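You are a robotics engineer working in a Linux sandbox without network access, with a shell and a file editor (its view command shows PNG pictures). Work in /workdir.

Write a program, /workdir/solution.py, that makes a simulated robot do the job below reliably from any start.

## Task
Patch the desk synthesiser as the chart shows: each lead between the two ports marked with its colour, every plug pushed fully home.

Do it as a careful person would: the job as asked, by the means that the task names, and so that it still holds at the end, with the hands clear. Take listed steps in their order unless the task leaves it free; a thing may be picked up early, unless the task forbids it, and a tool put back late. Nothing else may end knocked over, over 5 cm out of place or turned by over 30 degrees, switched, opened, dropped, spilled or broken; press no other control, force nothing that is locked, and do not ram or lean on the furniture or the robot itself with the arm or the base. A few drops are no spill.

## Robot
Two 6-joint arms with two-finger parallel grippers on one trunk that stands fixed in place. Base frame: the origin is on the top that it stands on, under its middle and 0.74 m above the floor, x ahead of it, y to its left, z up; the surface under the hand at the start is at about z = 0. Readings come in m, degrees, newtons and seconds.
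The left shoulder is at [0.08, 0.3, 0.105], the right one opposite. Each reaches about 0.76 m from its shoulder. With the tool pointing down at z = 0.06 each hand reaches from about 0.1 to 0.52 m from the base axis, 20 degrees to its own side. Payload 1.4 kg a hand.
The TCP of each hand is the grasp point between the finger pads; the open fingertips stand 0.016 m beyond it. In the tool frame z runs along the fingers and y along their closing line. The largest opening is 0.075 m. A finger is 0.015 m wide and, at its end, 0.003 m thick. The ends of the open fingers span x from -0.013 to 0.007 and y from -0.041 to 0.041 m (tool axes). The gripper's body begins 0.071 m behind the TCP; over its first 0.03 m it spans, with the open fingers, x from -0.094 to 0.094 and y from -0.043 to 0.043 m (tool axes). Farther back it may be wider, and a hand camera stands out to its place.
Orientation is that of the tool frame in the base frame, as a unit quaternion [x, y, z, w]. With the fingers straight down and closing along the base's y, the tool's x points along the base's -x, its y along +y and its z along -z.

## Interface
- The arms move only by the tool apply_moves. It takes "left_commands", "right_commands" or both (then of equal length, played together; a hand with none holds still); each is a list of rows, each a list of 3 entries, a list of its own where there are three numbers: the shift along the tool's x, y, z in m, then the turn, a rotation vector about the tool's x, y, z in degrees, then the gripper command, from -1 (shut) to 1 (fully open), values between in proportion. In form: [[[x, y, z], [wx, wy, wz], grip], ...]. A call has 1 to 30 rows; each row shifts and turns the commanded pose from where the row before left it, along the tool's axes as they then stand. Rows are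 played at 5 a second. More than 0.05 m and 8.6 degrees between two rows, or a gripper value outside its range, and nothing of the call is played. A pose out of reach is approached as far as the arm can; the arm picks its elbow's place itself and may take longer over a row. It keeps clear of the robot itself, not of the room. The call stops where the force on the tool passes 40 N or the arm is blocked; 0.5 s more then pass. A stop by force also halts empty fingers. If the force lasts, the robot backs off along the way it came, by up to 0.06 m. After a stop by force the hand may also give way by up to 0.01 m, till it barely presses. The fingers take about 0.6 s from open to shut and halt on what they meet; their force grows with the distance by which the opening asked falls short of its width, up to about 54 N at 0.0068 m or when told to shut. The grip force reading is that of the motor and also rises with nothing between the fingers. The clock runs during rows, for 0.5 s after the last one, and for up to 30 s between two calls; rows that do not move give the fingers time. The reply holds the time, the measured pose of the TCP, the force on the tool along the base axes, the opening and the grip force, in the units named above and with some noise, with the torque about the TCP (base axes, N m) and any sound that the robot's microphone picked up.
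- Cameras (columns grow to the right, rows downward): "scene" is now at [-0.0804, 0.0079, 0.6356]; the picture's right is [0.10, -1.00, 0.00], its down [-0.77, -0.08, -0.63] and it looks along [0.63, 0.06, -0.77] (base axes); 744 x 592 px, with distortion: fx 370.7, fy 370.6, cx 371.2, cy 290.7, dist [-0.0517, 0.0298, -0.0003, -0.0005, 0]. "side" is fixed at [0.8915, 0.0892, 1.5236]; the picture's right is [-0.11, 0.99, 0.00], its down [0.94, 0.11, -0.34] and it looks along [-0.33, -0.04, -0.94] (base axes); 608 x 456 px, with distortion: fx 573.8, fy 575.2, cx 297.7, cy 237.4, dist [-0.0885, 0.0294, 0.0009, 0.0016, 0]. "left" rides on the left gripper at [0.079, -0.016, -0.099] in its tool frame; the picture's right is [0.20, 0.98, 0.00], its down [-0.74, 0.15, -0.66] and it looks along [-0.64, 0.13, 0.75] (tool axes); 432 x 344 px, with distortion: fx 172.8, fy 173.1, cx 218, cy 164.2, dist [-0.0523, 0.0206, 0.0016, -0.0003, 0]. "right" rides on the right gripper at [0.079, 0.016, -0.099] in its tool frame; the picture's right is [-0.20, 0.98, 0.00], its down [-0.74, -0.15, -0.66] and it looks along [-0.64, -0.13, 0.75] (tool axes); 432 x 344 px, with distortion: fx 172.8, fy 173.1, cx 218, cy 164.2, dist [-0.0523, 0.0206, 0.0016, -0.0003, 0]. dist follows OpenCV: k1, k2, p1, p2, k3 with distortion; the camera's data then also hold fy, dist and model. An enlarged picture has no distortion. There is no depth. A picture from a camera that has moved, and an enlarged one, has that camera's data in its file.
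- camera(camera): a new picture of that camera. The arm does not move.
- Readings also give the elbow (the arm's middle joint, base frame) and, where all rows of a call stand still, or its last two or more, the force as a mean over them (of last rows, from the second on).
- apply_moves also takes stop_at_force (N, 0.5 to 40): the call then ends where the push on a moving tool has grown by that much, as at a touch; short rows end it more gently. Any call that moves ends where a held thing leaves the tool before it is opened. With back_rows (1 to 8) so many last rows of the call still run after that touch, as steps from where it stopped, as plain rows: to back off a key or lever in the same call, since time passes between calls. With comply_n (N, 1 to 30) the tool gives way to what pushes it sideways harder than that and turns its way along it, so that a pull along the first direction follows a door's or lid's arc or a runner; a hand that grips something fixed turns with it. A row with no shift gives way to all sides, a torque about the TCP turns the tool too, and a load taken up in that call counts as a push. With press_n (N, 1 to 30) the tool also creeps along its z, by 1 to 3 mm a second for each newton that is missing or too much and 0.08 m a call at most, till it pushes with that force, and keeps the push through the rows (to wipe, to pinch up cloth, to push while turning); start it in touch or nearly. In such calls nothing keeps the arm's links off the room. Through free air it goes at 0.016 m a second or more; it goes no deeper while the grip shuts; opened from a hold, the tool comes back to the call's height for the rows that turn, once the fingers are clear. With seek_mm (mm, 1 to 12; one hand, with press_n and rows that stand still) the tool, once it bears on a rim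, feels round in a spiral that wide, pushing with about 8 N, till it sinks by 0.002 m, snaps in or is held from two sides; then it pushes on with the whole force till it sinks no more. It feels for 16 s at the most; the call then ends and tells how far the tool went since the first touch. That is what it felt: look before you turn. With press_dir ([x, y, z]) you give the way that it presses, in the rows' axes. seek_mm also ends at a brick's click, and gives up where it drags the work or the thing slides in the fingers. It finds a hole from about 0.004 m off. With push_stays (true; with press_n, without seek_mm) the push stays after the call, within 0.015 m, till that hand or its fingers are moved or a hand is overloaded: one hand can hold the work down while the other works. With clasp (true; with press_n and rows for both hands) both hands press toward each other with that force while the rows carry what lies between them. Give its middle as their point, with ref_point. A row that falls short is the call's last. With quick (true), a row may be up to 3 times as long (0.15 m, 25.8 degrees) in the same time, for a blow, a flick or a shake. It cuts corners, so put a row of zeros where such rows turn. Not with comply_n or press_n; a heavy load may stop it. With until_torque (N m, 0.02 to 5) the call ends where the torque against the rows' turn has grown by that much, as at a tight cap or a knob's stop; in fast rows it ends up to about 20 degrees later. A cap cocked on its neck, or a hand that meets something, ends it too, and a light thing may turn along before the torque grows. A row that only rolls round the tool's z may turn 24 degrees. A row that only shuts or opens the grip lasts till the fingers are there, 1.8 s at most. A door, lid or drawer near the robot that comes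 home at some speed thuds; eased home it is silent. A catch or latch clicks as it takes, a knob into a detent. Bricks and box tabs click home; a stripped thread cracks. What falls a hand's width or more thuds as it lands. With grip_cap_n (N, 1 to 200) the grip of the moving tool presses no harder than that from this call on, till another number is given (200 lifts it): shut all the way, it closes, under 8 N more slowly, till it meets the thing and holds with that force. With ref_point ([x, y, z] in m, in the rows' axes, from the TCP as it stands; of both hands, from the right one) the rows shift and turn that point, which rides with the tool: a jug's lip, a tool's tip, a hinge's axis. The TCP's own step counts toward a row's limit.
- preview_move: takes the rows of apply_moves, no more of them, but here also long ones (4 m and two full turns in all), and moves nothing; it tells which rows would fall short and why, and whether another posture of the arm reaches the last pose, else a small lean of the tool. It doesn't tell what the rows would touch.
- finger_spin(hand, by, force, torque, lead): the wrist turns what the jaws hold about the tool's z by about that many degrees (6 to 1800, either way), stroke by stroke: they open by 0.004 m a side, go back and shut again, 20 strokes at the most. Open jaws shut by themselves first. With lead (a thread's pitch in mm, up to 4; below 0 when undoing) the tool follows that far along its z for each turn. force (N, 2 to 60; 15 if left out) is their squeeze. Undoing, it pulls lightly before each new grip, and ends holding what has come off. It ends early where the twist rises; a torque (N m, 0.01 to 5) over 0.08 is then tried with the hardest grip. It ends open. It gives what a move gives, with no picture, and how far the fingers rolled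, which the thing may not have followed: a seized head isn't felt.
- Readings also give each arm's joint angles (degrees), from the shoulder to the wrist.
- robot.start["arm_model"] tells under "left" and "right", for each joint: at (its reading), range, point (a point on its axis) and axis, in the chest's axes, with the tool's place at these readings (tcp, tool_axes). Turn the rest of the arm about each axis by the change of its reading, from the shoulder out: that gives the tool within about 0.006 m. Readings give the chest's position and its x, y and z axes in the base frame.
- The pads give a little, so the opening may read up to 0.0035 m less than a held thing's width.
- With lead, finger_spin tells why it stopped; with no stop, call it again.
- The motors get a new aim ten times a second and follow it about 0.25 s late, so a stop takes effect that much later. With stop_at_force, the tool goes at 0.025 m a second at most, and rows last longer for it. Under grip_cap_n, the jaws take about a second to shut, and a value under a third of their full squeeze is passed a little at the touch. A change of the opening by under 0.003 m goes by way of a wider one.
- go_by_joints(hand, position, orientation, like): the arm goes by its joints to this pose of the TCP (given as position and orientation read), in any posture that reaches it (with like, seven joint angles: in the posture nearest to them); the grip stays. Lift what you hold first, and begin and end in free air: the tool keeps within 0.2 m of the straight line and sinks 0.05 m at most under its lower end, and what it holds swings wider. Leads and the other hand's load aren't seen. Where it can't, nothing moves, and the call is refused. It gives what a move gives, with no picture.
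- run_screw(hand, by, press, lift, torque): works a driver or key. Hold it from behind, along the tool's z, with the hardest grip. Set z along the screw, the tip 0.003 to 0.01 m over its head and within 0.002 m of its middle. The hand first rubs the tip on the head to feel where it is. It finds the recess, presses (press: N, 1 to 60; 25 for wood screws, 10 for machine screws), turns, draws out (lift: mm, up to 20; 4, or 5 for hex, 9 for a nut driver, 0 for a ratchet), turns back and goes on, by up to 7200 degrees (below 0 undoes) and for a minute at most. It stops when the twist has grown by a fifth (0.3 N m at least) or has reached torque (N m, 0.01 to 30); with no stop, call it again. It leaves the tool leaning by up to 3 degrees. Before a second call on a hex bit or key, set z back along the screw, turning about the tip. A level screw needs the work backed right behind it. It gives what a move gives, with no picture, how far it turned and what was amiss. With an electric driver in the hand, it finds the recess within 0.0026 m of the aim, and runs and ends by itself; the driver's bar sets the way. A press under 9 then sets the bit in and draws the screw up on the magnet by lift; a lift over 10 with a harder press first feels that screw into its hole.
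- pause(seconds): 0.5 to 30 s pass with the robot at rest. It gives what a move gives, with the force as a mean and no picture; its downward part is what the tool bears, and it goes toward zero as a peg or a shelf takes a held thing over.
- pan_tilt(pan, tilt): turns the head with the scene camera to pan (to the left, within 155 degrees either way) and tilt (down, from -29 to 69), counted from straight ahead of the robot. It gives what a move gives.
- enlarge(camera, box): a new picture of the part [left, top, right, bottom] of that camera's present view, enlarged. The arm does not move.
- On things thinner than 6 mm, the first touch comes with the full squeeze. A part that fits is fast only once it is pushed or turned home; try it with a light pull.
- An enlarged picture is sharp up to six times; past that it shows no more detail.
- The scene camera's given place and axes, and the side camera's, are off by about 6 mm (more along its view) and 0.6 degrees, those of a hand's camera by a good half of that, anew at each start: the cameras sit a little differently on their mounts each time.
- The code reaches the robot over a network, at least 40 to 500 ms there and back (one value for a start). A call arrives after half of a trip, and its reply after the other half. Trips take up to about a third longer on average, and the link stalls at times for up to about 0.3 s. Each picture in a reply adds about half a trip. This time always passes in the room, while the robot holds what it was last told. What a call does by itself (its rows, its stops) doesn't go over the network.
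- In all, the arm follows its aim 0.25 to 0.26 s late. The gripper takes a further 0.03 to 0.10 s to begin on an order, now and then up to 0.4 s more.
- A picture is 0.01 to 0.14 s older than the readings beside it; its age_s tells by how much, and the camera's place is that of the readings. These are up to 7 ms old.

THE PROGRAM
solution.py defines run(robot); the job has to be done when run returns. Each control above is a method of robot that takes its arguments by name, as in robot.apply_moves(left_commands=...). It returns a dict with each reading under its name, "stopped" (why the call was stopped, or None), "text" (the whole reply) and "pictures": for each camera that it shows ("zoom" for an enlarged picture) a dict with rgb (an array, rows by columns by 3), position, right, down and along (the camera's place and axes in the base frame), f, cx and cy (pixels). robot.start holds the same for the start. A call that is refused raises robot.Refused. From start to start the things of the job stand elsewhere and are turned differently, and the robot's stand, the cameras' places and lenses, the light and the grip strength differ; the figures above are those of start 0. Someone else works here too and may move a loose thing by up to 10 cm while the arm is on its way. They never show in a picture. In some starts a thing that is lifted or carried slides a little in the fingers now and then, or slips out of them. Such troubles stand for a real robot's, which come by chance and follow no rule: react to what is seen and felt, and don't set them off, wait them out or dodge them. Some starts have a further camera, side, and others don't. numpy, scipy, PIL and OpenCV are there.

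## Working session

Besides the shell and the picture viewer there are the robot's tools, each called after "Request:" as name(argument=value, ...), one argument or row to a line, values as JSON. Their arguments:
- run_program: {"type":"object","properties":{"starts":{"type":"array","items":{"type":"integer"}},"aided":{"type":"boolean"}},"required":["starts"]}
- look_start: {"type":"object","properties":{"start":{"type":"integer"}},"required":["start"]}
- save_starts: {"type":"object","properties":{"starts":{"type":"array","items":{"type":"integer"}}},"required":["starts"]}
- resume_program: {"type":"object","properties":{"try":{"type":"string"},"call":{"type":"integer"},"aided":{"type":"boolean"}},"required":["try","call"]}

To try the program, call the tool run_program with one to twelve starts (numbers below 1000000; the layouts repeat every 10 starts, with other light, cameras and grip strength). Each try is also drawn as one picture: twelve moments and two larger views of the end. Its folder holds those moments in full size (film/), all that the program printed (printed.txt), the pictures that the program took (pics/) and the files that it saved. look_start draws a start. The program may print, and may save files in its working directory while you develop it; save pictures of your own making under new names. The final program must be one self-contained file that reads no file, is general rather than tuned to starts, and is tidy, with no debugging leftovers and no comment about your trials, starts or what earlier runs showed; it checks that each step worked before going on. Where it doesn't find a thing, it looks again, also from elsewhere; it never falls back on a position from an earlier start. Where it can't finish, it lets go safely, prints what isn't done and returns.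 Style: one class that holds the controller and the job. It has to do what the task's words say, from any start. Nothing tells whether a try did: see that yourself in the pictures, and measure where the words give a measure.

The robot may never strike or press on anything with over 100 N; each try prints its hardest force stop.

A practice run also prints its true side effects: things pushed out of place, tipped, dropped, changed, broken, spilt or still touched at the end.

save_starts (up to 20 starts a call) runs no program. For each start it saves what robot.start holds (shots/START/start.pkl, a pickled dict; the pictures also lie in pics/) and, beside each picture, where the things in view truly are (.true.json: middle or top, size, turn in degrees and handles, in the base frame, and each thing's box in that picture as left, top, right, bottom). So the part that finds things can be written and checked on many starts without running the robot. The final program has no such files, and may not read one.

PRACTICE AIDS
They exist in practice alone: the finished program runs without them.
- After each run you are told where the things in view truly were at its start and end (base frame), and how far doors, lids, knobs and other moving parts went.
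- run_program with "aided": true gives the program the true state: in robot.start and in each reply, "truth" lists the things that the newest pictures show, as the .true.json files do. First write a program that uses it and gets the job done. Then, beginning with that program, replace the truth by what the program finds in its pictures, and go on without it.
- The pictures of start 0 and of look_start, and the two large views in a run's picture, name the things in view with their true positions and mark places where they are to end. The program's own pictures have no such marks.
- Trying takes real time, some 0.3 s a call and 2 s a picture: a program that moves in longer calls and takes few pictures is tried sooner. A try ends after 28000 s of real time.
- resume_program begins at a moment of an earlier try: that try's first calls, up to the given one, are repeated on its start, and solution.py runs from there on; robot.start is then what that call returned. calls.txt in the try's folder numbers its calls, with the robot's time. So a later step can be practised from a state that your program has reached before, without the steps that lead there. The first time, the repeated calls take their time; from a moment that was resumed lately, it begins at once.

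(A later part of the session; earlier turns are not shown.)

```bash
cd /workdir && ls && cat src/a_head.py src/b_motion.py
```

```text
__pycache__
base.py
c1.py
c2.py
c3.py
c4.py
c5.py
cab.py
cal0.py
cal1.py
dev.py
e1.py
e2.py
e3.py
e4.py
e5.py
e6.py
e7.py
e8.py
e9.py
ed.py
f2.py
f3.py
f4.py
fake.py
film.py
geo0.py
geo1.py
h1.py
h10.py
h11.py
h12.py
h13.py
h14.py
h15.py
h16.py
h17.py
h2.py
h3.py
h4.py
h5.py
h6.py
h7.py
h8.py
h9.py
lg.py
lg.sh
mk.sh
off.py
p1.py
part.sh
pc.py
pics
plot.py
pv.py
runs
shots
show.py
sn.py
solution.py
src
src_v1
src_v2
src_v3
src_v4
start0
sy.py
t1.py
t10.py
t2.py
t3.py
t4.py
t5.py
t6.py
t7.py
t8.py
t9.py
tmp
tools.py
vis.py
x1.py
x2.py
x3.py
x4.py
x5.py
x6.py
x7.py
"""Patches the desk synthesiser as its chart shows.

The printed ports of the panel are the reference for all cameras and both arms.
A plug is taken at a slant, so that leaning the hand the other way stands it
upright; it is steered into its port by sight, pushed home and checked.
Lengths are in metres and angles in radians, unless they are marked with DEG.
"""
import contextlib
import itertools
from types import SimpleNamespace

import cv2
import numpy as np
from scipy.interpolate import interp1d
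from scipy.ndimage import maximum_filter
from scipy.optimize import least_squares, linear_sum_assignment
from scipy.spatial.distance import cdist
from scipy.spatial.transform import Rotation

DEG = np.pi / 180
X, Y, Z = np.eye(3)
HANDS = {"left": 1, "right": -1}

# Arm: link lengths, the tool seen from the wrist, joint ranges and stiffness (N m).
SHOULDER_OUT, UPPER_ARM, FOREARM, WRIST = 0.02, 0.2641, 0.2522, 0.0739
TOOL = np.array([0.044, 0, 0.1663])
JOINT_LOW = np.array([-120, -22, 20, -87, -87, -117]) * DEG
JOINT_HIGH = np.array([120, 100, 150, 87, 87, 117]) * DEG
STIFFNESS = np.array([80, 80, 80, 10, 10, 10])

# Synthesiser, in a frame at its middle port: five columns of three ports.
PANEL_Z, MAT_Z = 0.055, 0.009
PORTS = np.array([[0.048 * row, 0.058 * col, 0] for col in range(-2, 3) for row in range(-1, 2)])
KNOBS = PORTS[1::3] + [-0.104, 0, 0]

# Chart, in the plane of its sheet: a dot for each port, then the dots of the legend.
SHEET_AXES = np.array([[0.5, 0, 0.866], [0, 1, 0], [-0.866, 0, 0.5]])
SHEET_DOTS = np.array([[-0.2 + 0.0432 * row, -0.177 + 0.0522 * col, 0]
                       for col in range(5) for row in range(3)]
                      + [[-0.2525 + 0.042 * row, 0.075, 0] for row in range(6)])

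# Plug: its point is the shoulder between body and shaft, its axis runs to the tip.
SHAFT, SHAFT_RADIUS, BODY, BODY_RADIUS, TAIL = 0.03, 0.0031, 0.028, 0.007, 0.038
CABLE, SPAN = 0.3, 0.265  # a cable's length, and how far apart its ends may be without straining it
DROP, TRAIL = 0.338, 0.07  # a plug hangs this far below and behind its mate, held level
ALOFT = 0.15  # a tip this high above the panel clears the loops of finished leads
PINCH = np.array([-0.001, 0, 0.0105])  # where the fingers hold the middle of a plug's body
HOOKS = np.array([PINCH, [0, 0, -0.09], [0.085, 0, -0.106]])  # fingers, gripper and camera, which may catch a cable
STEADY = 0.016  # this deep in a port, a plug stands by itself
BODY_SIDES, SHAFT_SIDES, SHOULDER, TIP = slice(0, 16), slice(16, 30), slice(34, 38), slice(42, 49)  # of its outline

# Angles between the fingers and a held plug, positive with its tip on the camera's side.
SLANTS = np.array([33, 40, 46, 50, 53, 56, 65, 75, 90, 105, 120, -60, -75, -90, -105, -120]) * DEG
STANDS = (SLANTS > 0) & (SLANTS < 60 * DEG)  # those at which it can be stood in a port
HEADINGS = np.arange(-180, 180, 5) * DEG

# Lead colours: hue and its spread in degrees, and the least saturation.
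COLOURS = {"red": (3, 11, 0.42), "orange": (24, 10, 0.55), "yellow": (50, 13, 0.42),
           "green": (122, 35, 0.22), "blue": (219, 20, 0.33), "white": None}


class Setback(Exception):
    """A step did not work; the job looks again and may try it anew."""


def norm(v):
    return np.linalg.norm(v, axis=-1)


def dot(a, b):
    return (a * b).sum(-1)


def unit(v):
    return v / np.maximum(norm(v), 1e-12)[..., None]


def ramp(x, low, high):
    return np.clip((x - low) / (high - low), 0, 1)


def turn(axis, angle):
    """Rotation matrices about one axis, for any array of angles."""
    cross = np.cross(np.eye(3), axis)
    angle = np.asarray(angle)[..., None, None]
    return np.eye(3) + np.sin(angle) * cross + (1 - np.cos(angle)) * (cross @ cross)


def pose(place, axes=np.eye(3)):
    place = np.asarray(place)
    frame = np.zeros(np.broadcast_shapes(place.shape[:-1], axes.shape[:-2]) + (4, 4))
    frame[..., :3, :3], frame[..., :3, 3], frame[..., 3, 3] = axes, place, 1
    return frame


def twist(motion):
    """The pose made of a shift and a rotation vector."""
    return pose(motion[:3], Rotation.from_rotvec(motion[3:]).as_matrix())


def aimed(heading, lean):
    """Tool axes with the fingers leaning from straight down toward a heading, the camera behind them."""
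    return turn(Z, heading) @ turn(Y, np.pi - np.asarray(lean))


def shifted(frame, shift):
    return pose(frame[..., :3, 3] + shift, frame[..., :3, :3])


def out_of(frame, points):
    return points @ frame[:3, :3].T + frame[:3, 3]


def into(frame, points):
    return (points - frame[:3, 3]) @ frame[:3, :3]


def grid(*ranges):
    return np.stack(np.meshgrid(*ranges, indexing="ij"), -1)


def box_distance(points, low, high):
    beyond = np.maximum(low - points, points - high)
    return norm(np.maximum(beyond, 0)) + np.minimum(beyond.max(-1), 0)


def line_distance(points, start, end):
    along = np.clip((points - start) @ (end - start) / dot(end - start, end - start), 0, 1)
    return norm(points - start - along[..., None] * (end - start))


def project(view, points):
    local = into(view.frame, points)
    return local[..., :2] / np.maximum(local[..., 2:], 1e-3) * view.f + view.centre


def sample(view, image, points):
    """The values of an image of this view at points in the room; zero outside it."""
    pixels = project(view, points).reshape(-1, 2).astype(np.float32)
    padded = np.pad(np.clip(pixels, -9, 9999), ((0, -len(pixels) % 256), (0, 0)))
    values = cv2.remap(image, padded.reshape(-1, 256, 2), None, cv2.INTER_LINEAR)
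    return values.reshape(len(padded), -1)[:len(pixels)].reshape(points.shape[:-1] + image.shape[2:])


def in_picture(view, points):
    pixels = project(view, points)
    return ((pixels > 1) & (pixels < np.array(view.rgb.shape[1::-1]) - 2)).all(-1)


class Patcher:
    """The controller of both arms and the patching job."""

    def __init__(self, robot):
        self.robot = robot
        self.reading = robot.start
        self.random = np.random.default_rng(0)
        self.lenses = dict(robot.start["pictures"])
        self.scene_fix = np.eye(4)
        self.synth = self.mat = None
        self.chart = pose([0.265, 0, 0], SHEET_AXES)  # kept clear of, widely, till it has been seen
        self.marks = []
        self.overview = []
        self.plugs = []
        self.wanted = {}
        self.arms = {}
        for hand, side in HANDS.items():
            base = np.array(robot.start["arm_model"][hand]["point"][0]) * [1, 1, 0]
            arm = SimpleNamespace(hand=hand, side=side, base=base + robot.start["chest position"],
                                  grip=1.0, held=None, errors=np.zeros(18), sightings=[])
            arm.command = self.read_pose(arm)
            arm.mount = np.linalg.inv(arm.command) @ self.camera_pose(self.lenses[hand])
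            self.arms[hand] = arm

    # Kinematics

    @staticmethod
    def chain(arm, joints):
        """The tool's pose, and a point and the axis of each joint."""
        swing, shoulder, elbow, bend, wag, roll = np.moveaxis(joints, -1, 0)
        plane = turn(Z, swing)
        points = [arm.base + 0 * plane[..., 0], arm.base + SHOULDER_OUT * plane[..., 0]]
        for length, pitch in zip((UPPER_ARM, FOREARM, WRIST), np.cumsum([shoulder, elbow, bend], 0)):
            link = plane @ turn(Y, pitch)
            points.append(points[-1] + length * link[..., 2])
        tool = link @ turn(X, -wag) @ turn(Z, roll)
        axes = [plane[..., 2]] + [plane[..., 1]] * 3 + [-link[..., 0], tool[..., 2]]
        return pose(points[-1] + tool @ TOOL, tool), np.stack(points + points[-1:], -2), np.stack(axes, -2)

    @staticmethod
    def solve(arm, tool):
        """The joint angles for tool poses; the elbow comes out straight beyond reach."""
        wrist = tool[..., :3, 3] - tool[..., :3, :3] @ TOOL - arm.base
        swing = np.arctan2(wrist[..., 1], wrist[..., 0])
        axes = turn(Z, -swing) @ tool[..., :3, :3]
        pitch = np.arctan2(axes[..., 0, 2], axes[..., 2, 2]) % (2 * np.pi)
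        wag = np.arcsin(np.clip(axes[..., 1, 2], -1, 1))
        roll = np.arctan2(axes[..., 1, 0], axes[..., 1, 1])
        out = norm(wrist[..., :2]) - SHOULDER_OUT - WRIST * np.sin(pitch)
        up = wrist[..., 2] - WRIST * np.cos(pitch)
        fold = (out ** 2 + up ** 2 - UPPER_ARM ** 2 - FOREARM ** 2) / (2 * UPPER_ARM * FOREARM)
        elbow = np.arccos(np.clip(fold, -1, 1))
        shoulder = np.arctan2(out, up) - np.arctan2(FOREARM * np.sin(elbow), UPPER_ARM + FOREARM * np.cos(elbow))
        return np.stack([swing, shoulder, elbow, pitch - shoulder - elbow, wag, roll], -1)

    def joint_errors(self, arm, joints, errors):
        """How far the joints truly are from their readings: offsets, and sag under the hand."""
        tool, points, axes = self.chain(arm, joints)
        weight = (tool @ [-0.035, 0, -0.1, 1])[..., None, :3]
        lever = dot(np.cross(weight - points, -Z), axes)
        return errors[:6] + lever * np.r_[0, errors[6:9], 0, 0]

    def true_pose(self, arm, joints, errors=None):
        errors = arm.errors if errors is None else errors
        return shifted(self.chain(arm, joints + self.joint_errors(arm, joints, errors))[0], errors[9:12])

    def joints_for(self, arm, tool):
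        """The joint readings at which the tool truly has these poses."""
        joints = self.solve(arm, shifted(tool, -arm.errors[9:12]))
        return joints - self.joint_errors(arm, joints - arm.errors[:6], arm.errors)

    def joints_near(self, arm, tool):
        """Joint readings for a pose as near to this one as reach, joint ranges and the chart allow."""
        leans = turn(unit(np.cross(tool[:3, 3] - arm.base, Z)), np.arange(0, 60, 2) * DEG)
        aims = pose(tool[:3, 3], leans @ tool[:3, :3])
        joints = self.joints_for(arm, aims)
        aim = aims[np.argmax((joints[:, 2] > JOINT_LOW[2] + 6 * DEG) & (joints[:, 3] < JOINT_HIGH[3]))]
        for _ in range(4):
            joints = np.clip(self.joints_for(arm, aim), JOINT_LOW, JOINT_HIGH)
            aim = shifted(aim, (tool - self.true_pose(arm, joints))[:3, 3] * (joints[2] > JOINT_LOW[2]))
        swung = joints + np.arange(25)[:, None] * [arm.side * DEG, 0, 0, 0, 0, 0]
        return swung[np.argmax(self.brush(arm, swung) < 0.004)]

    def read_pose(self, arm):
        axes = Rotation.from_quat(self.reading[arm.hand + "_orientation"]).as_matrix()
        return pose(self.reading[arm.hand + "_position"], axes)

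    def joints(self, arm):
        """The joints as read, less the play by which the first one trails its motor."""
        joints = self.solve(arm, self.read_pose(arm))
        joints[0] -= 0.16 * DEG * np.tanh((self.solve(arm, arm.command)[0] - joints[0]) / (0.1 * DEG))
        return joints

    def tool(self, arm):
        return self.true_pose(arm, self.joints(arm))

    def opening(self, arm):
        return self.reading[arm.hand + "_gripper_width"]

    def other(self, arm):
        return next(each for each in self.arms.values() if each is not arm)

    def holder(self, plug):
        return next((arm for arm in self.arms.values() if arm.held is plug), None)

    # Motion

    def play(self, arm, path, step=0.042, swing=7.8 * DEG, eased=False):
        """Sends the arm along straight pieces between sets of joint angles; eased, nothing is set swinging."""
        def hops(joints):
            poses = np.r_[[arm.command], self.chain(arm, joints)[0]]
            changes = np.linalg.inv(poses[:-1]) @ poses[1:]
            return changes[:, :3, 3], Rotation.from_matrix(changes[:, :3, :3]).as_rotvec()

        corners = np.array([self.solve(arm, arm.command), *path])
        fine = interp1d(np.linspace(0, 1, len(corners)), corners, axis=0)(np.linspace(0, 1, 20 * len(path) + 1))
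        shifts, turns = hops(fine[1:])
        need = np.cumsum(np.r_[0, np.maximum(norm(shifts) / step, norm(turns) / swing) + 1e-6])
        shares = np.linspace(0, 1, int(max(2 * need[-1], 24) if eased else need[-1]) + 2)[1:]
        shares -= eased * np.sin(2 * np.pi * shares) / (2 * np.pi)
        shifts, turns = hops(interp1d(need / need[-1], fine, axis=0)(np.clip(shares, 0, 1)))
        rows = [[shift, vector, arm.grip] for shift, vector in zip(shifts.tolist(), (turns / DEG).tolist())]
        arm.command = self.chain(arm, corners[-1])[0]
        for first in range(0, len(rows), 30):
            self.send(arm, rows[first:first + 30])

    def send(self, arm, rows):
        self.reading = self.robot.apply_moves(**{arm.hand + "_commands": rows})
        self.overview = []
        stopped = self.reading["stopped"]
        if stopped or "out of reach" in self.reading["text"]:
            arm.command = self.read_pose(arm)
            if not stopped:
                with contextlib.suppress(self.robot.Refused):
                    self.reading = self.robot.go_by_joints(hand=arm.hand, position=self.reading[arm.hand + "_position"],
                                                           orientation=self.reading[arm.hand + "_orientation"])
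            raise Setback(f"the {arm.hand} arm fell short: {stopped or 'out of reach'}")
        for each in self.arms.values():
            if each.held and self.opening(each) < 0.009:
                raise Setback(f"the {each.held.colour} plug has slipped from the {each.hand} hand")

    def set_fingers(self, arm, opening):
        arm.grip = float(2 * opening / 0.075 - 1)
        self.send(arm, [[[0, 0, 0], [0, 0, 0], arm.grip]] * 2)

    def steer(self, arm, now, goal, give=1.0):
        """One step that moves the command by what the tool lacks, never far past where it is."""
        lack = Rotation.from_matrix(goal[:3, :3] @ now[:3, :3].T).as_rotvec()
        axes = Rotation.from_rotvec(lack).as_matrix() @ arm.command[:3, :3]
        wish = self.solve(arm, pose(arm.command[:3, 3] + goal[:3, 3] - now[:3, 3], axes))
        there, lead = self.joints_for(arm, goal), give * np.array([1.2, 1.5, 1.8, 2.5, 2.5, 2]) * DEG
        self.play(arm, [np.clip(wish, there - lead, there + lead)], 0.008, 3 * DEG)

    def settle(self, arm, goal, tolerance, tries=6):
        for _ in range(tries):
            if norm(self.tool(arm)[:3, 3] - goal[:3, 3]) < tolerance:
                break
            self.steer(arm, self.tool(arm), goal)
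        return norm(self.tool(arm)[:3, 3] - goal[:3, 3])

    def glide(self, arm, goal, step=0.012):
        """Moves the tool along a straight line."""
        start = self.tool(arm)
        change = Rotation.from_matrix(start[:3, :3].T @ goal[:3, :3]).as_rotvec()
        shares = np.linspace(0, 1, 6)[1:, None]
        poses = pose(start[:3, 3] + shares * (goal - start)[:3, 3],
                     start[:3, :3] @ Rotation.from_rotvec(shares * change).as_matrix())
        self.play(arm, [self.joints_near(arm, each) for each in poses], step, 6 * DEG)

    def travel(self, arm, goal):
        """Moves to a set of joint angles by a short way that keeps clear of things."""
        start = self.joints(arm)
        shares = (1 - np.cos(np.linspace(0, np.pi, 31))) / 2
        bends = np.sin(np.pi * shares[:, None] * [1, 2, 3]) / [1, 1.5, 3]
        line = start + shares[:, None] * (goal - start)
        ends = self.clearance(arm, line[[0, -1]], self.opening(arm), arm.held)
        room = np.minimum(0.022 if arm.held else 0.035, np.minimum(ends[0] + 0.12 * shares, ends[1] + 0.12 * shares[::-1]) - 0.002)
        best, spread = np.zeros((1, 3, 6)), np.array([5, 7, 9, 12, 12, 12]) * DEG
        for _ in range(8):
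            paths = np.clip(line + bends @ best, JOINT_LOW, JOINT_HIGH)
            tools = self.true_pose(arm, paths)
            lack = np.maximum(room - self.clearance(arm, paths, self.opening(arm), arm.held), 0)
            span = self.span(arm, tools)
            strain = np.maximum(span - max(SPAN, span[0, 0], span[0, -1]), 0)
            trouble = (lack * (1 + lack / 0.01) + 3 * self.brush(arm, paths) + strain + self.tangle(tools)).sum(1)
            length = (norm(np.diff(tools[..., :3, 3], axis=1)) + 0.05 * norm(np.diff(paths, axis=1))).sum(1)
            order = np.argsort(10 * trouble + length)
            if len(best) == 1 and trouble[0] < 0.003:
                break
            keep = best[order[:4]]
            best = np.r_[keep, keep[self.random.integers(len(keep), size=36)] + self.random.normal(size=(36, 3, 6)) * spread]
            spread = spread * 0.72
        self.play(arm, paths[order[0], 1:], 0.022 if arm.held else 0.04)

    def reach(self, arm, goal, opening):
        """Brings an empty hand to a set of joint angles, with the other arm out of the way unless it holds a plug."""
        if not self.other(arm).held:
            self.rest(self.other(arm))
        arm.grip = float(2 * opening / 0.075 - 1)
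        self.travel(arm, goal)

    def rest(self, arm):
        """Draws the arm back to its own side, out of the head camera's way."""
        joints = np.array([0, -12, 82, 70, 0, 0]) * DEG
        if abs(self.joints(arm) - joints).max() > 4 * DEG:
            self.travel(arm, joints)

    # Keeping clear

    @staticmethod
    def hand_balls(arm, opening, laden):
        """Balls (x, y, z, radius) that fill the fingers, the gripper, its camera and a held plug."""
        balls = [(0.085, -0.017 * arm.side, -0.106, 0.02), (-0.044, 0, -0.12, 0.034), (-0.044, 0, -0.166, 0.04)]
        balls += [(x, -0.2 * x * arm.side, -0.108, 0.008) for x in (0.01, 0.03, 0.05)]
        balls += [(x, y, -0.08, 0.021) for x in (-0.075, -0.044, -0.013) for y in (-0.026, 0.026)]
        for back in (0.002, 0.009, 0.02, 0.035, 0.055):
            radius = 0.0015 + 0.14 * back
            for x in np.linspace(0.007 - radius, 1.5 * radius - 0.006 - 1.1 * back, 2 + int(back / 0.02)):
                balls += [(x, side * (opening / 2 + radius), 0.016 - back, radius) for side in (-1, 1)]
        if laden:
            balls += [(*arm.grasp.point + t * arm.grasp.axis, 0.005) for t in (0, 0.013, 0.026)]
        return np.array(balls)

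    def clearance(self, arm, joints, opening, skip=None, working=False):
        """The least gap between the hand and other things; working fingers may come nearer to the ground."""
        tools, balls = self.true_pose(arm, joints), self.hand_balls(arm, opening, arm.held and not working)
        points = (balls[:, :3] @ np.swapaxes(tools[..., :3, :3], -1, -2) + tools[..., None, :3, 3]).astype("f4")
        local = into(self.synth, points)
        gaps = np.minimum(points[..., 2], box_distance(into(self.mat, points), [-0.18, -0.405, -1], [0.163, 0.405, -0.046]))
        gaps = np.minimum(gaps, box_distance(local, [-0.128, -0.15, -1], [0.08, 0.15, 0]))
        if working:
            gaps = gaps + 0.008 * ramp(balls[:, 2], -0.07, -0.01)
        else:
            other = self.other(arm)
            links = self.chain(other, self.joints(other))[1]
            gaps = np.minimum(gaps, np.minimum(line_distance(points, *links[2:4]), line_distance(points, *links[3:5])) - 0.06)
            bulk = self.hand_balls(other, self.opening(other), other.held)
            apart = cdist(points.reshape(-1, 3), out_of(self.tool(other), bulk[:, :3])) - bulk[:, 3]
            gaps = np.minimum(gaps, apart.min(1).reshape(gaps.shape) - 0.01)
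        mirrored = np.dstack([local[..., 0], abs(local[..., 1]), local[..., 2]]).reshape(local.shape)
        gaps = np.minimum(gaps, box_distance(mirrored, [-0.132, 0.15, -1], [0.084, 0.162, 0.004]))
        gaps = np.minimum(gaps, box_distance(mirrored, [-0.114, -1, -1], [-0.094, 0.126, 0.017]))
        gaps = np.minimum(gaps, self.chart_distance(points) - (0 if self.wanted else 0.035))
        gaps = np.minimum(gaps, norm(points[..., :2] - arm.base[:2]) - 0.12)
        for plug in self.plugs:
            if plug is not skip and plug.point is not None and not self.holder(plug):
                gaps = np.minimum(gaps, line_distance(points, plug.point + 0.023 * plug.axis,
                                                      plug.point - TAIL * plug.axis) - BODY_RADIUS)
        return (gaps - balls[:, 3]).min(-1)

    def chart_distance(self, points):
        return box_distance(into(self.chart, points), [-0.305, -0.21, -0.004], [0, 0.21, 0])

    def brush(self, arm, joints):
        """How far the upper arm or the forearm would reach into the chart."""
        links = self.chain(arm, joints + arm.errors[:6])[1] + arm.errors[9:12]
        shares = np.linspace(0, 1, 14)[:, None]
        points = np.concatenate([links[..., i:i + 1, :] * (1 - shares) + links[..., i + 1:i + 2, :] * shares
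                                 for i in (1, 2)], -2)
        radii = np.tile(0.035 + 0.04 * (shares[:, 0] - 0.45) ** 2, 2)
        return np.maximum(radii - self.chart_distance(points), 0).max(-1)

    def loops(self, skip=None):
        """The two ends of each cable that stands in the panel."""
        return [np.array([plug.point, plug.mate.point]) + TAIL * Z for plug in self.plugs[::2]
                if None not in (plug.port, plug.mate.port) and not (skip and plug.colour == skip.colour)]

    def tangle(self, tools, skip=None):
        """How deep the hand would reach into the room that the loops on the panel may take up."""
        hooks = HOOKS @ np.swapaxes(tools[..., :3, :3], -1, -2) + tools[..., None, :3, 3]
        return sum(np.maximum(CABLE + 0.06 - norm(hooks[..., None, :] - ends).sum(-1), 0) @ [0.15, 0.1, 0.25]
                   for ends in self.loops(skip))

    def span(self, arm, tools):
        """How far the held plug's tail would be from that of its mate, if that one is held or plugged in."""
        def tails(arm, tools):
            return (tools @ np.append(arm.grasp.point - (TAIL + 0.015) * arm.grasp.axis, 1))[..., :3]

        other = self.other(arm)
        if arm.held and other.held:
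            return norm(tails(arm, tools) - tails(other, self.tool(other)))
        if arm.held and arm.held.mate.port is not None:
            return norm(tails(arm, tools) - arm.held.mate.point - (TAIL + 0.015) * Z)
        return np.zeros(tools.shape[:-2])
```

```bash
cd /workdir && cat src/e_plan.py src/g_hand.py
```

```text
    # Choosing postures

    @staticmethod
    def grasp_pose(point, axis, slant, approach):
        """The tool pose that holds a plug from the approach direction, its axis slant off the fingers."""
        sin, cos = np.sin(slant)[..., None], np.cos(slant)[..., None]
        x, z = sin * axis - cos * np.sign(sin) * approach, cos * axis + abs(sin) * approach
        axes = np.stack([x, np.cross(z, x), z], -1)
        return pose(point - axis * BODY / 2 - axes @ PINCH, axes)

    @staticmethod
    def approaches(axis, angles):
        """Directions square to a plug: round a standing one, or to either side of straight down."""
        first = X if axis[2] < -0.9 else -Z
        return turn(-axis, angles) @ unit(first - (first @ axis) * axis)

    @staticmethod
    def slant(arm):
        return np.arctan2(arm.grasp.axis[0], arm.grasp.axis[2])

    def heading(self, arm):
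        return np.arctan2(-self.tool(arm)[0, 1], self.tool(arm)[1, 1])

    def upright(self, arm, tip, heading):
        """The tool pose that stands the held plug upright with its tip at a place."""
        grasp = arm.grasp
        axes = aimed(heading, self.slant(arm)) @ turn(unit(np.cross(grasp.axis, Y)), -grasp.axis[1])
        return pose(tip - axes @ (grasp.point + SHAFT * grasp.axis), axes)

    def awkwardness(self, arm, tools, skip):
        """A cost of tool poses for nearness to joint limits and to things; infinite if impossible."""
        joints = self.joints_for(arm, tools)
        raised = self.joints_for(arm, shifted(tools, 0.045 * Z))
        margin = np.minimum(np.minimum(joints, raised) - JOINT_LOW, JOINT_HIGH - np.maximum(joints, raised))
        margin = (margin * [1, 1, 0.4, 1, 1, 1]).min(-1)
        cost = np.full(margin.shape, np.inf)
        able = margin > 3 * DEG
        gap = self.clearance(arm, joints[able], 0.026, skip, working=True)
        brush = np.maximum(self.brush(arm, joints[able]), self.brush(arm, raised[able]))
        cost[able] = (2 * ramp(margin[able], 14 * DEG, 3 * DEG) ** 2 + 3 * ramp(gap, 0.014, 0.003) ** 2 + 1000 * brush
                      + 8 * self.tangle(tools[able], skip) + np.where((gap < 0.003) | (brush > 0.002), np.inf, 0))
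        return cost

    def pick_options(self, arm, plug):
        """For each slant, the cost and the approach angle of the best way to take the plug."""
        standing = plug.axis[2] < -0.9
        reach = 180 if standing else 20 + 100 * plug.axis[2] ** 2
        angles = np.linspace(-reach, reach, 73 if standing else 11) * DEG
        tools = self.grasp_pose(plug.point, plug.axis, SLANTS[:, None], self.approaches(plug.axis, angles))
        cost = self.awkwardness(arm, tools, plug) + 20 * tools[..., 2, 1] ** 2
        return cost.min(1), angles[cost.argmin(1)]

    def entry_cost(self, arm, tools, plug, port):
        """The cost of tool poses with the plug steady in a port, where the head camera has to see past the hand."""
        sight = unit((self.hole(port) - self.camera_frame("scene")[:3, 3])[:2])
        facing = unit(tools[..., :2, 2])
        cost = (self.awkwardness(arm, tools, plug) + 2 * (facing @ sight) ** 2
                + np.where((facing[..., 1] * arm.side > 0) | (abs(facing @ sight) > 0.78), np.inf, 0))
        if port == plug.goal:
            cost += np.minimum(self.awkwardness(arm, shifted(tools, (STEADY - SHAFT) * Z), plug) / 2, 2.5)
        return cost

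    def entry_options(self, arm, plug, port):
        """For each slant, the cost of the best way to start the plug into the port."""
        approaches = self.approaches(-Z, -arm.side * HEADINGS[HEADINGS > 0])
        tools = self.grasp_pose(self.hole(port) + (SHAFT - STEADY) * Z, -Z, SLANTS[STANDS, None], approaches)
        cost = np.full(len(SLANTS), np.inf)
        cost[STANDS] = self.entry_cost(arm, tools, plug, port).min(1) + 1.5 * abs(SLANTS[STANDS] - 40 * DEG)
        return cost

    def heading_costs(self, arm, port):
        """For each heading, the cost of putting the held plug into the port; failed tries count against it."""
        cost = self.entry_cost(arm, self.upright(arm, self.hole(port) - STEADY * Z, HEADINGS), arm.held, port)
        return cost + sum(2 + 2 * ramp(abs(HEADINGS - heading), 25 * DEG, 0) for tried, heading in arm.grasp.entries if tried == port)

    def onward(self, arm, plug, port):
        """The cost for this arm of taking the plug anew in a port and bringing it to its own one."""
        cost = (self.entry_options(arm, plug, port) + self.entry_options(arm, plug, plug.goal)).min()
        return cost + 3 * norm(PORTS[port] - PORTS[plug.goal]) + (1 if arm.held is plug else 3)

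    def port_for(self, arm):
        """The held plug's own port, or a free one where it is to be taken anew if this grip does not suit."""
        plug = arm.held
        taken = {each.port for each in self.plugs} | {plug.goal, plug.mate.goal}
        anchors = PORTS[list({plug.mate.goal, plug.mate.port} - {None})]
        costs = {port: min(self.onward(each, plug, port) for each in self.arms.values())
                 for port in range(len(PORTS)) if port not in taken and norm(PORTS[port] - anchors).max() < SPAN}
        return min([plug.goal, *costs], key=lambda port: self.heading_costs(arm, port).min() + costs.get(port, 0))

    def plan(self, plug):
        """The arm, slant and approach that are best for taking the plug and for what comes next."""
        plans = []
        for arm in self.arms.values():
            cost, angles = self.pick_options(arm, plug)
            if plug.mate.port is None:
                cost += np.where(STANDS, 10 * abs(SLANTS - 48 * DEG), 8)
            else:
                cost += self.entry_options(arm, plug, plug.goal)
            plans.append(SimpleNamespace(arm=arm, cost=cost.min(), slant=SLANTS[cost.argmin()], angle=angles[cost.argmin()]))
        return min(plans, key=lambda plan: plan.cost)

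    def lead_order(self):
        """Leads between near ports first: their loops fall beyond the other ports. Left before right."""
        def rank(colour):
            first, second = PORTS[self.wanted[colour]]
            return norm(first - second) - 0.01 * (first + second)[1]

        return sorted(self.wanted, key=rank)

    # Handling a plug

    def clench(self, arm, plug, point):
        """Shuts the fingers on the plug, whose point the arm reckons to be at this place."""
        tool = self.tool(arm)
        self.set_fingers(arm, 0)
        if not 0.0105 < self.opening(arm) < 0.015:
            raise Setback(f"the {plug.colour} plug is not between the fingers")
        axis = unit(plug.axis @ tool[:3, :3] * [1, 0, 1])
        arm.held = plug
        arm.grasp = SimpleNamespace(point=into(tool, point) * [1, 0, 1], axis=axis, first_axis=axis,
                                    evidence={}, offers=0, entries=[])

    def take(self, plug):
        """Looks at a lying or standing plug from close by and grips it; returns the plan for it."""
        drift, arm = 0, None
        for _ in range(4):
            plan = self.plan(plug)
            if np.isinf(plan.cost):
                raise Setback(f"a {plug.colour} plug lies where no hand can take it")
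            grasp = self.grasp_pose(plug.point + drift, plug.axis, plan.slant, self.approaches(plug.axis, plan.angle))
            back = Z if plug.port is None else -grasp[:3, 2]
            ready = self.joints_for(plan.arm, shifted(grasp, 0.04 * back))
            if arm is plan.arm and abs(ready - self.joints(arm)).max() < 12 * DEG:
                break
            arm = plan.arm
            if plug.point[2] < PANEL_Z - 0.005:
                self.reach(arm, ready, 0.027)
            else:
                self.reach(arm, self.joints_near(arm, shifted(grasp, 0.04 * back + 0.135 * Z)), 0.027)
                self.glide(arm, shifted(grasp, 0.04 * back), 0.02)
            views = self.close_views(arm, plug.point)
            if plug.port is None:
                fit = self.refit(views, plug)
                if fit.score < 0.35:
                    raise Setback(f"a {plug.colour} plug is no longer where it was")
                plug.point, plug.axis, drift = fit.point, fit.axis, fit.drift
            else:
                self.register(views[0])
                drift = out_of(self.camera_frame(arm.hand), into(views[0].frame, plug.point)) - plug.point
        else:
            raise Setback(f"a {plug.colour} plug does not show clearly")
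        self.glide(arm, shifted(grasp, 0.014 * back))
        self.steer(arm, self.tool(arm), shifted(grasp, 0.007 * back))
        self.settle(arm, grasp, 0.0015, 3)
        self.clench(arm, plug, plug.point + drift)
        plan.drift = drift
        return plan

    def lift(self, arm):
        """Lifts the held plug off the ground, or draws it out of its port."""
        plug, start = arm.held, self.tool(arm)
        if plug.port is not None:
            depth = PANEL_Z + SHAFT - plug.point[2]
            for force in np.arange(3, 24, 2):
                risen = self.tool(arm)[2, 3] - start[2, 3]
                if risen > depth - 0.002:
                    break
                self.bear(arm, shifted(start, (risen + 0.003) * Z), -force)
            else:
                raise Setback(f"the {plug.colour} plug does not come out of its port")
        plug.port, plug.home = None, False
        if plug.point[2] > PANEL_Z - 0.005:
            self.rise(arm, self.raised(arm, start, 0.05, self.headroom(plug) + 0.015))
        else:
            self.glide(arm, shifted(start, 0.05 * Z))

    @staticmethod
    def headroom(plug):
        """How high a plug is carried over the panel: lower, if its cable could pull at the synthesiser."""
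        return ALOFT if plug.mate.port is None else 0.1

    def rise(self, arm, goal):
        """Goes up to a pose in steps. If that moves the synthesiser, the camera passes over the tautest loop to shed it."""
        loops, height = self.loops(), self.tool(arm)[2, 3]
        while height < goal[2, 3]:
            height = height + 0.035 if loops and height < goal[2, 3] - 0.045 else goal[2, 3]
            self.glide(arm, shifted(goal, (height - goal[2, 3]) * Z), 0.02)
            if loops and self.panel_moved():
                camera = out_of(self.tool(arm), HOOKS[2])
                ends = loops.pop(np.argmin(abs(norm(loops - camera).sum(1) - CABLE)))
                way = (ends.mean(0) - camera) * [1, 1, 0]
                height = max(height - 0.035, 0.15)
                self.glide(arm, shifted(goal, (height - goal[2, 3]) * Z))
                goal = shifted(goal, unit(way) * min(norm(way) + 0.04, 0.15))
                self.glide(arm, shifted(goal, (height - goal[2, 3]) * Z))
                self.panel_moved()

    def raised(self, arm, tool, least, most):
        """The tool pose moved up by as much, between least and most, as the held lead allows."""
        tools = shifted(tool, np.linspace(most, least, 12)[:, None] * Z)
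        return tools[np.argmax(np.r_[self.span(arm, tools[:-1]) < SPAN, True])]

    def levelled(self, arm, spot, pitch=82 * DEG, droop=10 * DEG):
        """Joint angles that hold the plug about level, its tail turned inward and its cable over a spot."""
        heading = np.arctan2(*(spot - arm.base)[1::-1]) + arm.side * 5 * DEG
        axes = turn(Z, heading) @ turn(Y, pitch) @ turn(Z, arm.side * (np.sign(self.slant(arm)) * 90 * DEG + droop))
        return self.joints_near(arm, pose(spot + TRAIL * (axes @ arm.grasp.axis) * [1, 1, 0] - axes @ arm.grasp.point, axes))

    def hang(self, arm, spot):
        """Holds the plug up so that its mate hangs at a spot above the panel.

        The hand rolls only while it points down, or the cable would wind round the fingers.
        """
        now, goal = self.joints(arm), self.levelled(arm, spot + DROP * Z)
        if self.tool(arm)[2, 3] < 0.35:
            stoop = np.r_[now[0], np.array([2, 70, 80, 0]) * DEG]
            self.play(arm, [np.r_[stoop, now[5]], np.r_[stoop, goal[5]], np.r_[now[0], goal[1:]]], 0.025)
        if abs(goal - self.joints(arm)).max() > 4 * DEG:
            self.play(arm, [goal], eased=True)

    def hand_over(self, giver, taker, spot):
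        """Of two hands that hold a lead, one lets go, so that its plug hangs from the other at the spot."""
        aside = spot + [-0.02, 0.19 * giver.side, 0.16]
        self.play(giver, [self.levelled(giver, aside, 100 * DEG, -20 * DEG)], 0.025)
        self.play(taker, [self.levelled(taker, spot + DROP * Z)], 0.025)
        self.play(giver, [self.levelled(giver, spot + 0.045 * Z, 108 * DEG, -20 * DEG)], 0.02)
        self.set_fingers(giver, 0.06)
        giver.held = None
        self.glide(giver, shifted(self.tool(giver), [-0.03, 0.08 * giver.side, -0.02]), 0.006)

    def catch(self, arm, plug, spot):
        """Grips the plug that hangs near the spot; the hand lies flatter if it pushes the cable away."""
        def grasp(back):
            return self.grasp_pose(self.middle(plug) + [0, back * arm.side, -BODY / 2], -Z, np.array(lean), -arm.side * Y)

        lean = 58 * DEG
        for shift in ([0, 0, 0.03], [-0.04, 0, 0.06], [0.04, 0, 0.04], [-0.02, 0, 0.1]):
            plug.point, plug.axis = spot, -Z
            self.reach(arm, self.joints_near(arm, shifted(grasp(0.13), shift)), 0.07)
            self.reading = self.robot.pause(seconds=4)
            if self.seek_hanging(self.close_views(arm, spot + 0.02 * Z, 0.13), plug, spot):
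                break
        else:
            raise Setback(f"the hanging {plug.colour} plug does not show")
        arm.grip = 0.2
        self.glide(arm, grasp(0.045), 0.015)
        for step in range(14):
            before, fit = plug.point, self.spot_hanging(self.close_views(arm, plug.point, 0.055), plug)
            if fit:
                plug.point, plug.axis = fit.point + fit.drift * [1, 0, 1], fit.axis
            if fit and norm((plug.point - before) * [0.5, 1, 0]) < 0.004 + 0.0003 * step:
                across, ahead, up = (self.middle(plug) - out_of(self.tool(arm), PINCH)) * [1, -arm.side, 1]
                if abs(across) < 0.011 and -0.005 < ahead < 0.0015 + 0.0002 * step and abs(up) < 0.004:
                    return self.clench(arm, plug, plug.point)
                if ahead > 0.025:
                    lean = 58 * DEG + np.clip(-arm.side * plug.axis[1], -0.1, 0.4)
                    self.glide(arm, grasp(0.002), 0.007)
                elif ahead > 0.001:
                    lean += min(DEG + ahead / 0.13, 4 * DEG)
                self.settle(arm, grasp(-0.0015), 0.001, 2)
            else:
                self.reading = self.robot.pause(seconds=self.random.uniform(2, 3))
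        self.glide(arm, grasp(0.1))
        raise Setback(f"the hanging {plug.colour} plug does not keep still")

    def hover(self, arm, tip):
        """Holds the plug upright over a place, above the finished leads, from the hand's own side."""
        headings = -arm.side * np.arange(30, 121, 10) * DEG
        tools = self.upright(arm, np.append(tip[:2], PANEL_Z + ALOFT), headings)
        joints = np.array([self.joints_near(arm, tool) for tool in tools])
        cost = norm(np.swapaxes(self.true_pose(arm, joints) - tools, 1, 2)) @ [1, 1, 1, 50] + 2 * np.cos(headings) ** 2
        self.play(arm, [joints[cost.argmin()]], 0.025)

    def sight_held(self, arm, hole=None):
        """Measures how the plug sits in the fingers; returns where the arm would reckon a hole near it to be."""
        grasp, middle = arm.grasp, out_of(self.tool(arm), PINCH)
        views = self.close_views(arm, [middle, self.tip(arm) if hole is None else hole], 0.045)
        exact = hole is not None and self.register(views[0]) >= 4
        fix = views[0].frame @ np.linalg.inv(self.camera_frame(arm.hand))
        tool = fix @ self.tool(arm)
        point, axis = self.likeliest_hold(arm, tool, views, exact)
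        across, depth = tool[:3, 1], np.cross(tool[:3, 1], axis)
        ties = ([(station, across, across @ tool[:3, 3], 0.001) for station in (0, -BODY)]
                + [(station, depth, depth @ point, 0.0005) for station in (0, SHAFT)])
        fit = self.edge_fit(views[:1 + exact], arm.held.colour, point, axis, ties, reach=0.0008)
        grasp.point, grasp.axis = into(tool, fit.point + fit.drift), fit.axis @ tool[:3, :3]
        grasp.shown = any(self.held_scores(view, arm.held.colour, (fit.point + drift)[None], fit.axis[None])[0] > least
                          for view, drift, least in zip(views, (fit.drift, 0), (0.22, 0.4)))
        return None if hole is None else into(fix, hole + fit.drift)

    def likeliest_hold(self, arm, tool, views, exact):
        """The pose of the held plug that these views and, less so, the earlier ones speak for most."""
        grasp = arm.grasp
        along, aside, lean = np.moveaxis(grid(np.arange(-10, 11) / 1000, np.arange(-18, 19) / 1000, np.arange(-21, 22, 3) * DEG), -1, 0)
        axes = unit(turn(Y, lean) @ grasp.first_axis + grasp.axis * Y)
        points = (PINCH + grasp.point * Y + (along[..., None] + (BODY + SHAFT) / 2) * grasp.first_axis
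                  + aside[..., None] * np.cross(Y, grasp.first_axis) - SHAFT / 2 * axes)
        slid = norm(points - BODY / 2 * axes - PINCH)
        able = slid < 0.011
        doubt = 0.1 * (slid[able] / 0.008) ** 2 + 0.1 * (lean[able] / 0.2) ** 2
        points, axes = out_of(tool, points[able]), axes[able] @ tool[:3, :3].T
        shaft = out_of(tool, grasp.point + np.linspace(0.003, 0.02, 5)[:, None] * grasp.axis)
        for view in views:
            scores = np.zeros(able.shape)
            scores[able] = self.held_scores(view, arm.held.colour, points, axes)
            if view.camera == "scene" and not exact:
                scores = maximum_filter(scores, (7, 7, 1))
            share = 1 - self.hidden(view, shaft).mean()
            grasp.evidence[view.camera] = grasp.evidence.get(view.camera, 0) * (1 - 0.55 * share) + share * scores
        best = np.argmax(sum(grasp.evidence.values())[able] - doubt)
        return points[best], axes[best]

    def tip(self, arm):
        return out_of(self.tool(arm), arm.grasp.point + SHAFT * arm.grasp.axis)

    def enter(self, arm, port):
        """Steers the held plug's tip into the port; returns the hole as the arm reckons it."""
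        plug, cost = arm.held, self.heading_costs(arm, port)
        heading = HEADINGS[cost.argmin()]
        arm.grasp.entries.append((port, heading))
        if np.isinf(cost.min()):
            raise Setback(f"the {plug.colour} plug sits too askew in the fingers")
        height = max(self.headroom(plug), min(self.tip(arm)[2] - PANEL_Z, ALOFT))
        self.glide(arm, self.raised(arm, self.upright(arm, self.hole(port), heading), 0.045, height), 0.02)
        self.panel_moved()
        self.glide(arm, self.upright(arm, self.hole(port) + 0.019 * Z, heading))
        hole = self.sight_held(arm, self.hole(port))
        for attempt in range(4):
            if attempt == 2 or plug.pushes > 1:
                self.stir(arm, hole, heading)
                plug.pushes = 0
            if self.settle(arm, self.upright(arm, hole + 0.008 * Z, heading), 0.003, 3) > 0.012:
                raise Setback(f"the {plug.colour} plug is held back from its port")
            hole = self.sight_held(arm, self.hole(port))
            if any(self.dip(arm, hole, heading) for _ in range(2)):
                hole = self.sight_held(arm, self.hole(port))
                miss = self.tip(arm) - hole
                if arm.grasp.shown and miss[2] < -0.003 and norm(miss[:2]) < 0.0035:
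                    plug.port, plug.point, plug.axis = port, self.hole(port) + (SHAFT + miss[2]) * Z, -Z
                    return hole
                self.glide(arm, self.upright(arm, hole + 0.019 * Z, heading))
        raise Setback(f"the {plug.colour} plug does not go into its port")

    def stir(self, arm, hole, heading):
        """Sweeps the tip round the hole in widening circles, to push away a cable that lies there."""
        self.settle(arm, self.upright(arm, hole + 0.002 * Z, heading), 0.002, 3)
        angles = np.linspace(0, 6 * np.pi, 37)
        tips = hole + turn(Z, angles)[..., 0] * np.minimum(0.002 * angles, 0.026)[:, None]
        self.play(arm, self.joints_for(arm, self.upright(arm, tips + 0.002 * Z, heading)), 0.006)
        self.glide(arm, self.upright(arm, hole + 0.012 * Z, heading))

    def dip(self, arm, hole, heading):
        """Brings the tip just over the hole and lowers it; lifts it again unless it sinks in."""
        for height in (0.005, 0.003, 0.002, 0.002, 0.002, 0.002, 0.002):
            miss = self.tip(arm) - hole
            if norm(miss[:2]) < 0.001 and miss[2] < 0.0035:
                break
            self.steer(arm, self.tool(arm), self.upright(arm, hole + height * Z, heading))
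        for depth in (0.001, 0.004, 0.008, 0.008):
            self.steer(arm, self.tool(arm), self.upright(arm, hole - depth * Z, heading))
            miss = self.tip(arm) - hole
            if miss[2] < -0.0055:
                return True
            if norm(miss[:2]) > 0.0022 and miss[2] > -0.002:
                break
        self.bear(arm, self.upright(arm, hole + 0.004 * Z, heading), -1.5)
        return False

    def bear(self, arm, goal, force):
        """Aims the soft joints so far past a pose that the plug presses down there with a force."""
        joints = self.joints_for(arm, goal)
        tool, points, axes = self.chain(arm, joints + arm.errors[:6])
        torques = dot(np.cross(out_of(tool, arm.grasp.point) - points, -force * Z), axes)
        self.play(arm, [np.clip(joints + torques / STIFFNESS, JOINT_LOW, JOINT_HIGH + 2 * DEG)], 0.005, 2 * DEG)

    def push(self, arm, hole):
        """Pushes the entered plug on: in its own port till it snaps home, if the hand has room, else till it is steady."""
        plug = arm.held
        depths = np.linspace(STEADY, SHAFT if plug.port == plug.goal else 0.02, 8)
        heading = self.heading(arm)
        joints = self.joints_for(arm, self.upright(arm, hole - depths[:, None] * Z, heading))
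        deepest = depths[np.argmax(np.r_[self.clearance(arm, joints, 0.014, plug, working=True)[1:] < 0.002, True])]
        for force in (1, 2, 3.5, 5, 7, 9, 11, 13, 15, 17, 19, 22):
            depth = hole[2] - self.tip(arm)[2]
            if plug.home or depth + 0.002 > deepest < SHAFT:
                break
            self.bear(arm, self.upright(arm, hole - min(depth + 0.002, deepest) * Z, heading), force)
            plug.home = plug.port == plug.goal and "snap" in self.reading["text"]
        plug.point = self.hole(plug.port) + (0 if plug.home else max(SHAFT - depth, 0)) * Z
        self.bear(arm, self.tool(arm), 0)

    def regrip(self, arm, hole):
        """Takes the plug anew as it stands, at a slant that suits its own port; says whether this hand has one."""
        plug = arm.held
        point = hole + (plug.point[2] - PANEL_Z) * Z
        tools = self.grasp_pose(point, -Z, SLANTS, turn(Z, self.heading(arm)) @ X)
        cost = self.awkwardness(arm, tools, plug)
        if plug.port == plug.goal:
            cost += self.awkwardness(arm, shifted(tools, hole - point), plug) + 1.5 * abs(SLANTS - 40 * DEG)
        elif self.onward(arm, plug, plug.port) < self.onward(self.other(arm), plug, plug.port):
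            cost += self.entry_options(arm, plug, plug.goal)
        else:
            return False
        if np.isinf(cost[STANDS].min()):
            return False
        grasp = tools[STANDS][cost[STANDS].argmin()]
        arm.held = None
        self.set_fingers(arm, 0.022)
        self.glide(arm, grasp)
        self.settle(arm, grasp, 0.0015, 3)
        self.clench(arm, plug, point)
        return True

    def set_down(self, arm):
        """Lowers the held plug as far to the hand's own side as its lead allows, and lets it go."""
        spots = np.linspace(out_of(self.synth, 0.3 * arm.side * Y), self.tip(arm), 30)
        spots[:, 2] = self.ground(spots) + 0.06
        tools = pose(spots, aimed(-arm.side * 70 * DEG, 20 * DEG))
        tool = tools[np.argmax(self.span(arm, tools) < SPAN)]
        self.travel(arm, self.joints_near(arm, self.raised(arm, tool, 0, 0.35)))
        self.glide(arm, tool, 0.02)
        arm.held.point = None
        self.let_go(arm)

    def let_go(self, arm):
        """Opens the fingers, draws them up and back, off the plug and its cable, and rests the arm."""
        arm.held = None
        self.set_fingers(arm, np.clip(self.opening(arm), 0.024, 0.07))
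        tool = self.tool(arm)
        if tool[2, 3] < 0.22:
            self.glide(arm, shifted(tool, 0.03 * Z - 0.015 * tool[:3, 2]))
            self.rise(arm, shifted(tool, (0.265 - tool[2, 3]) * Z - 0.015 * tool[:3, 2]))
        self.rest(arm)
```

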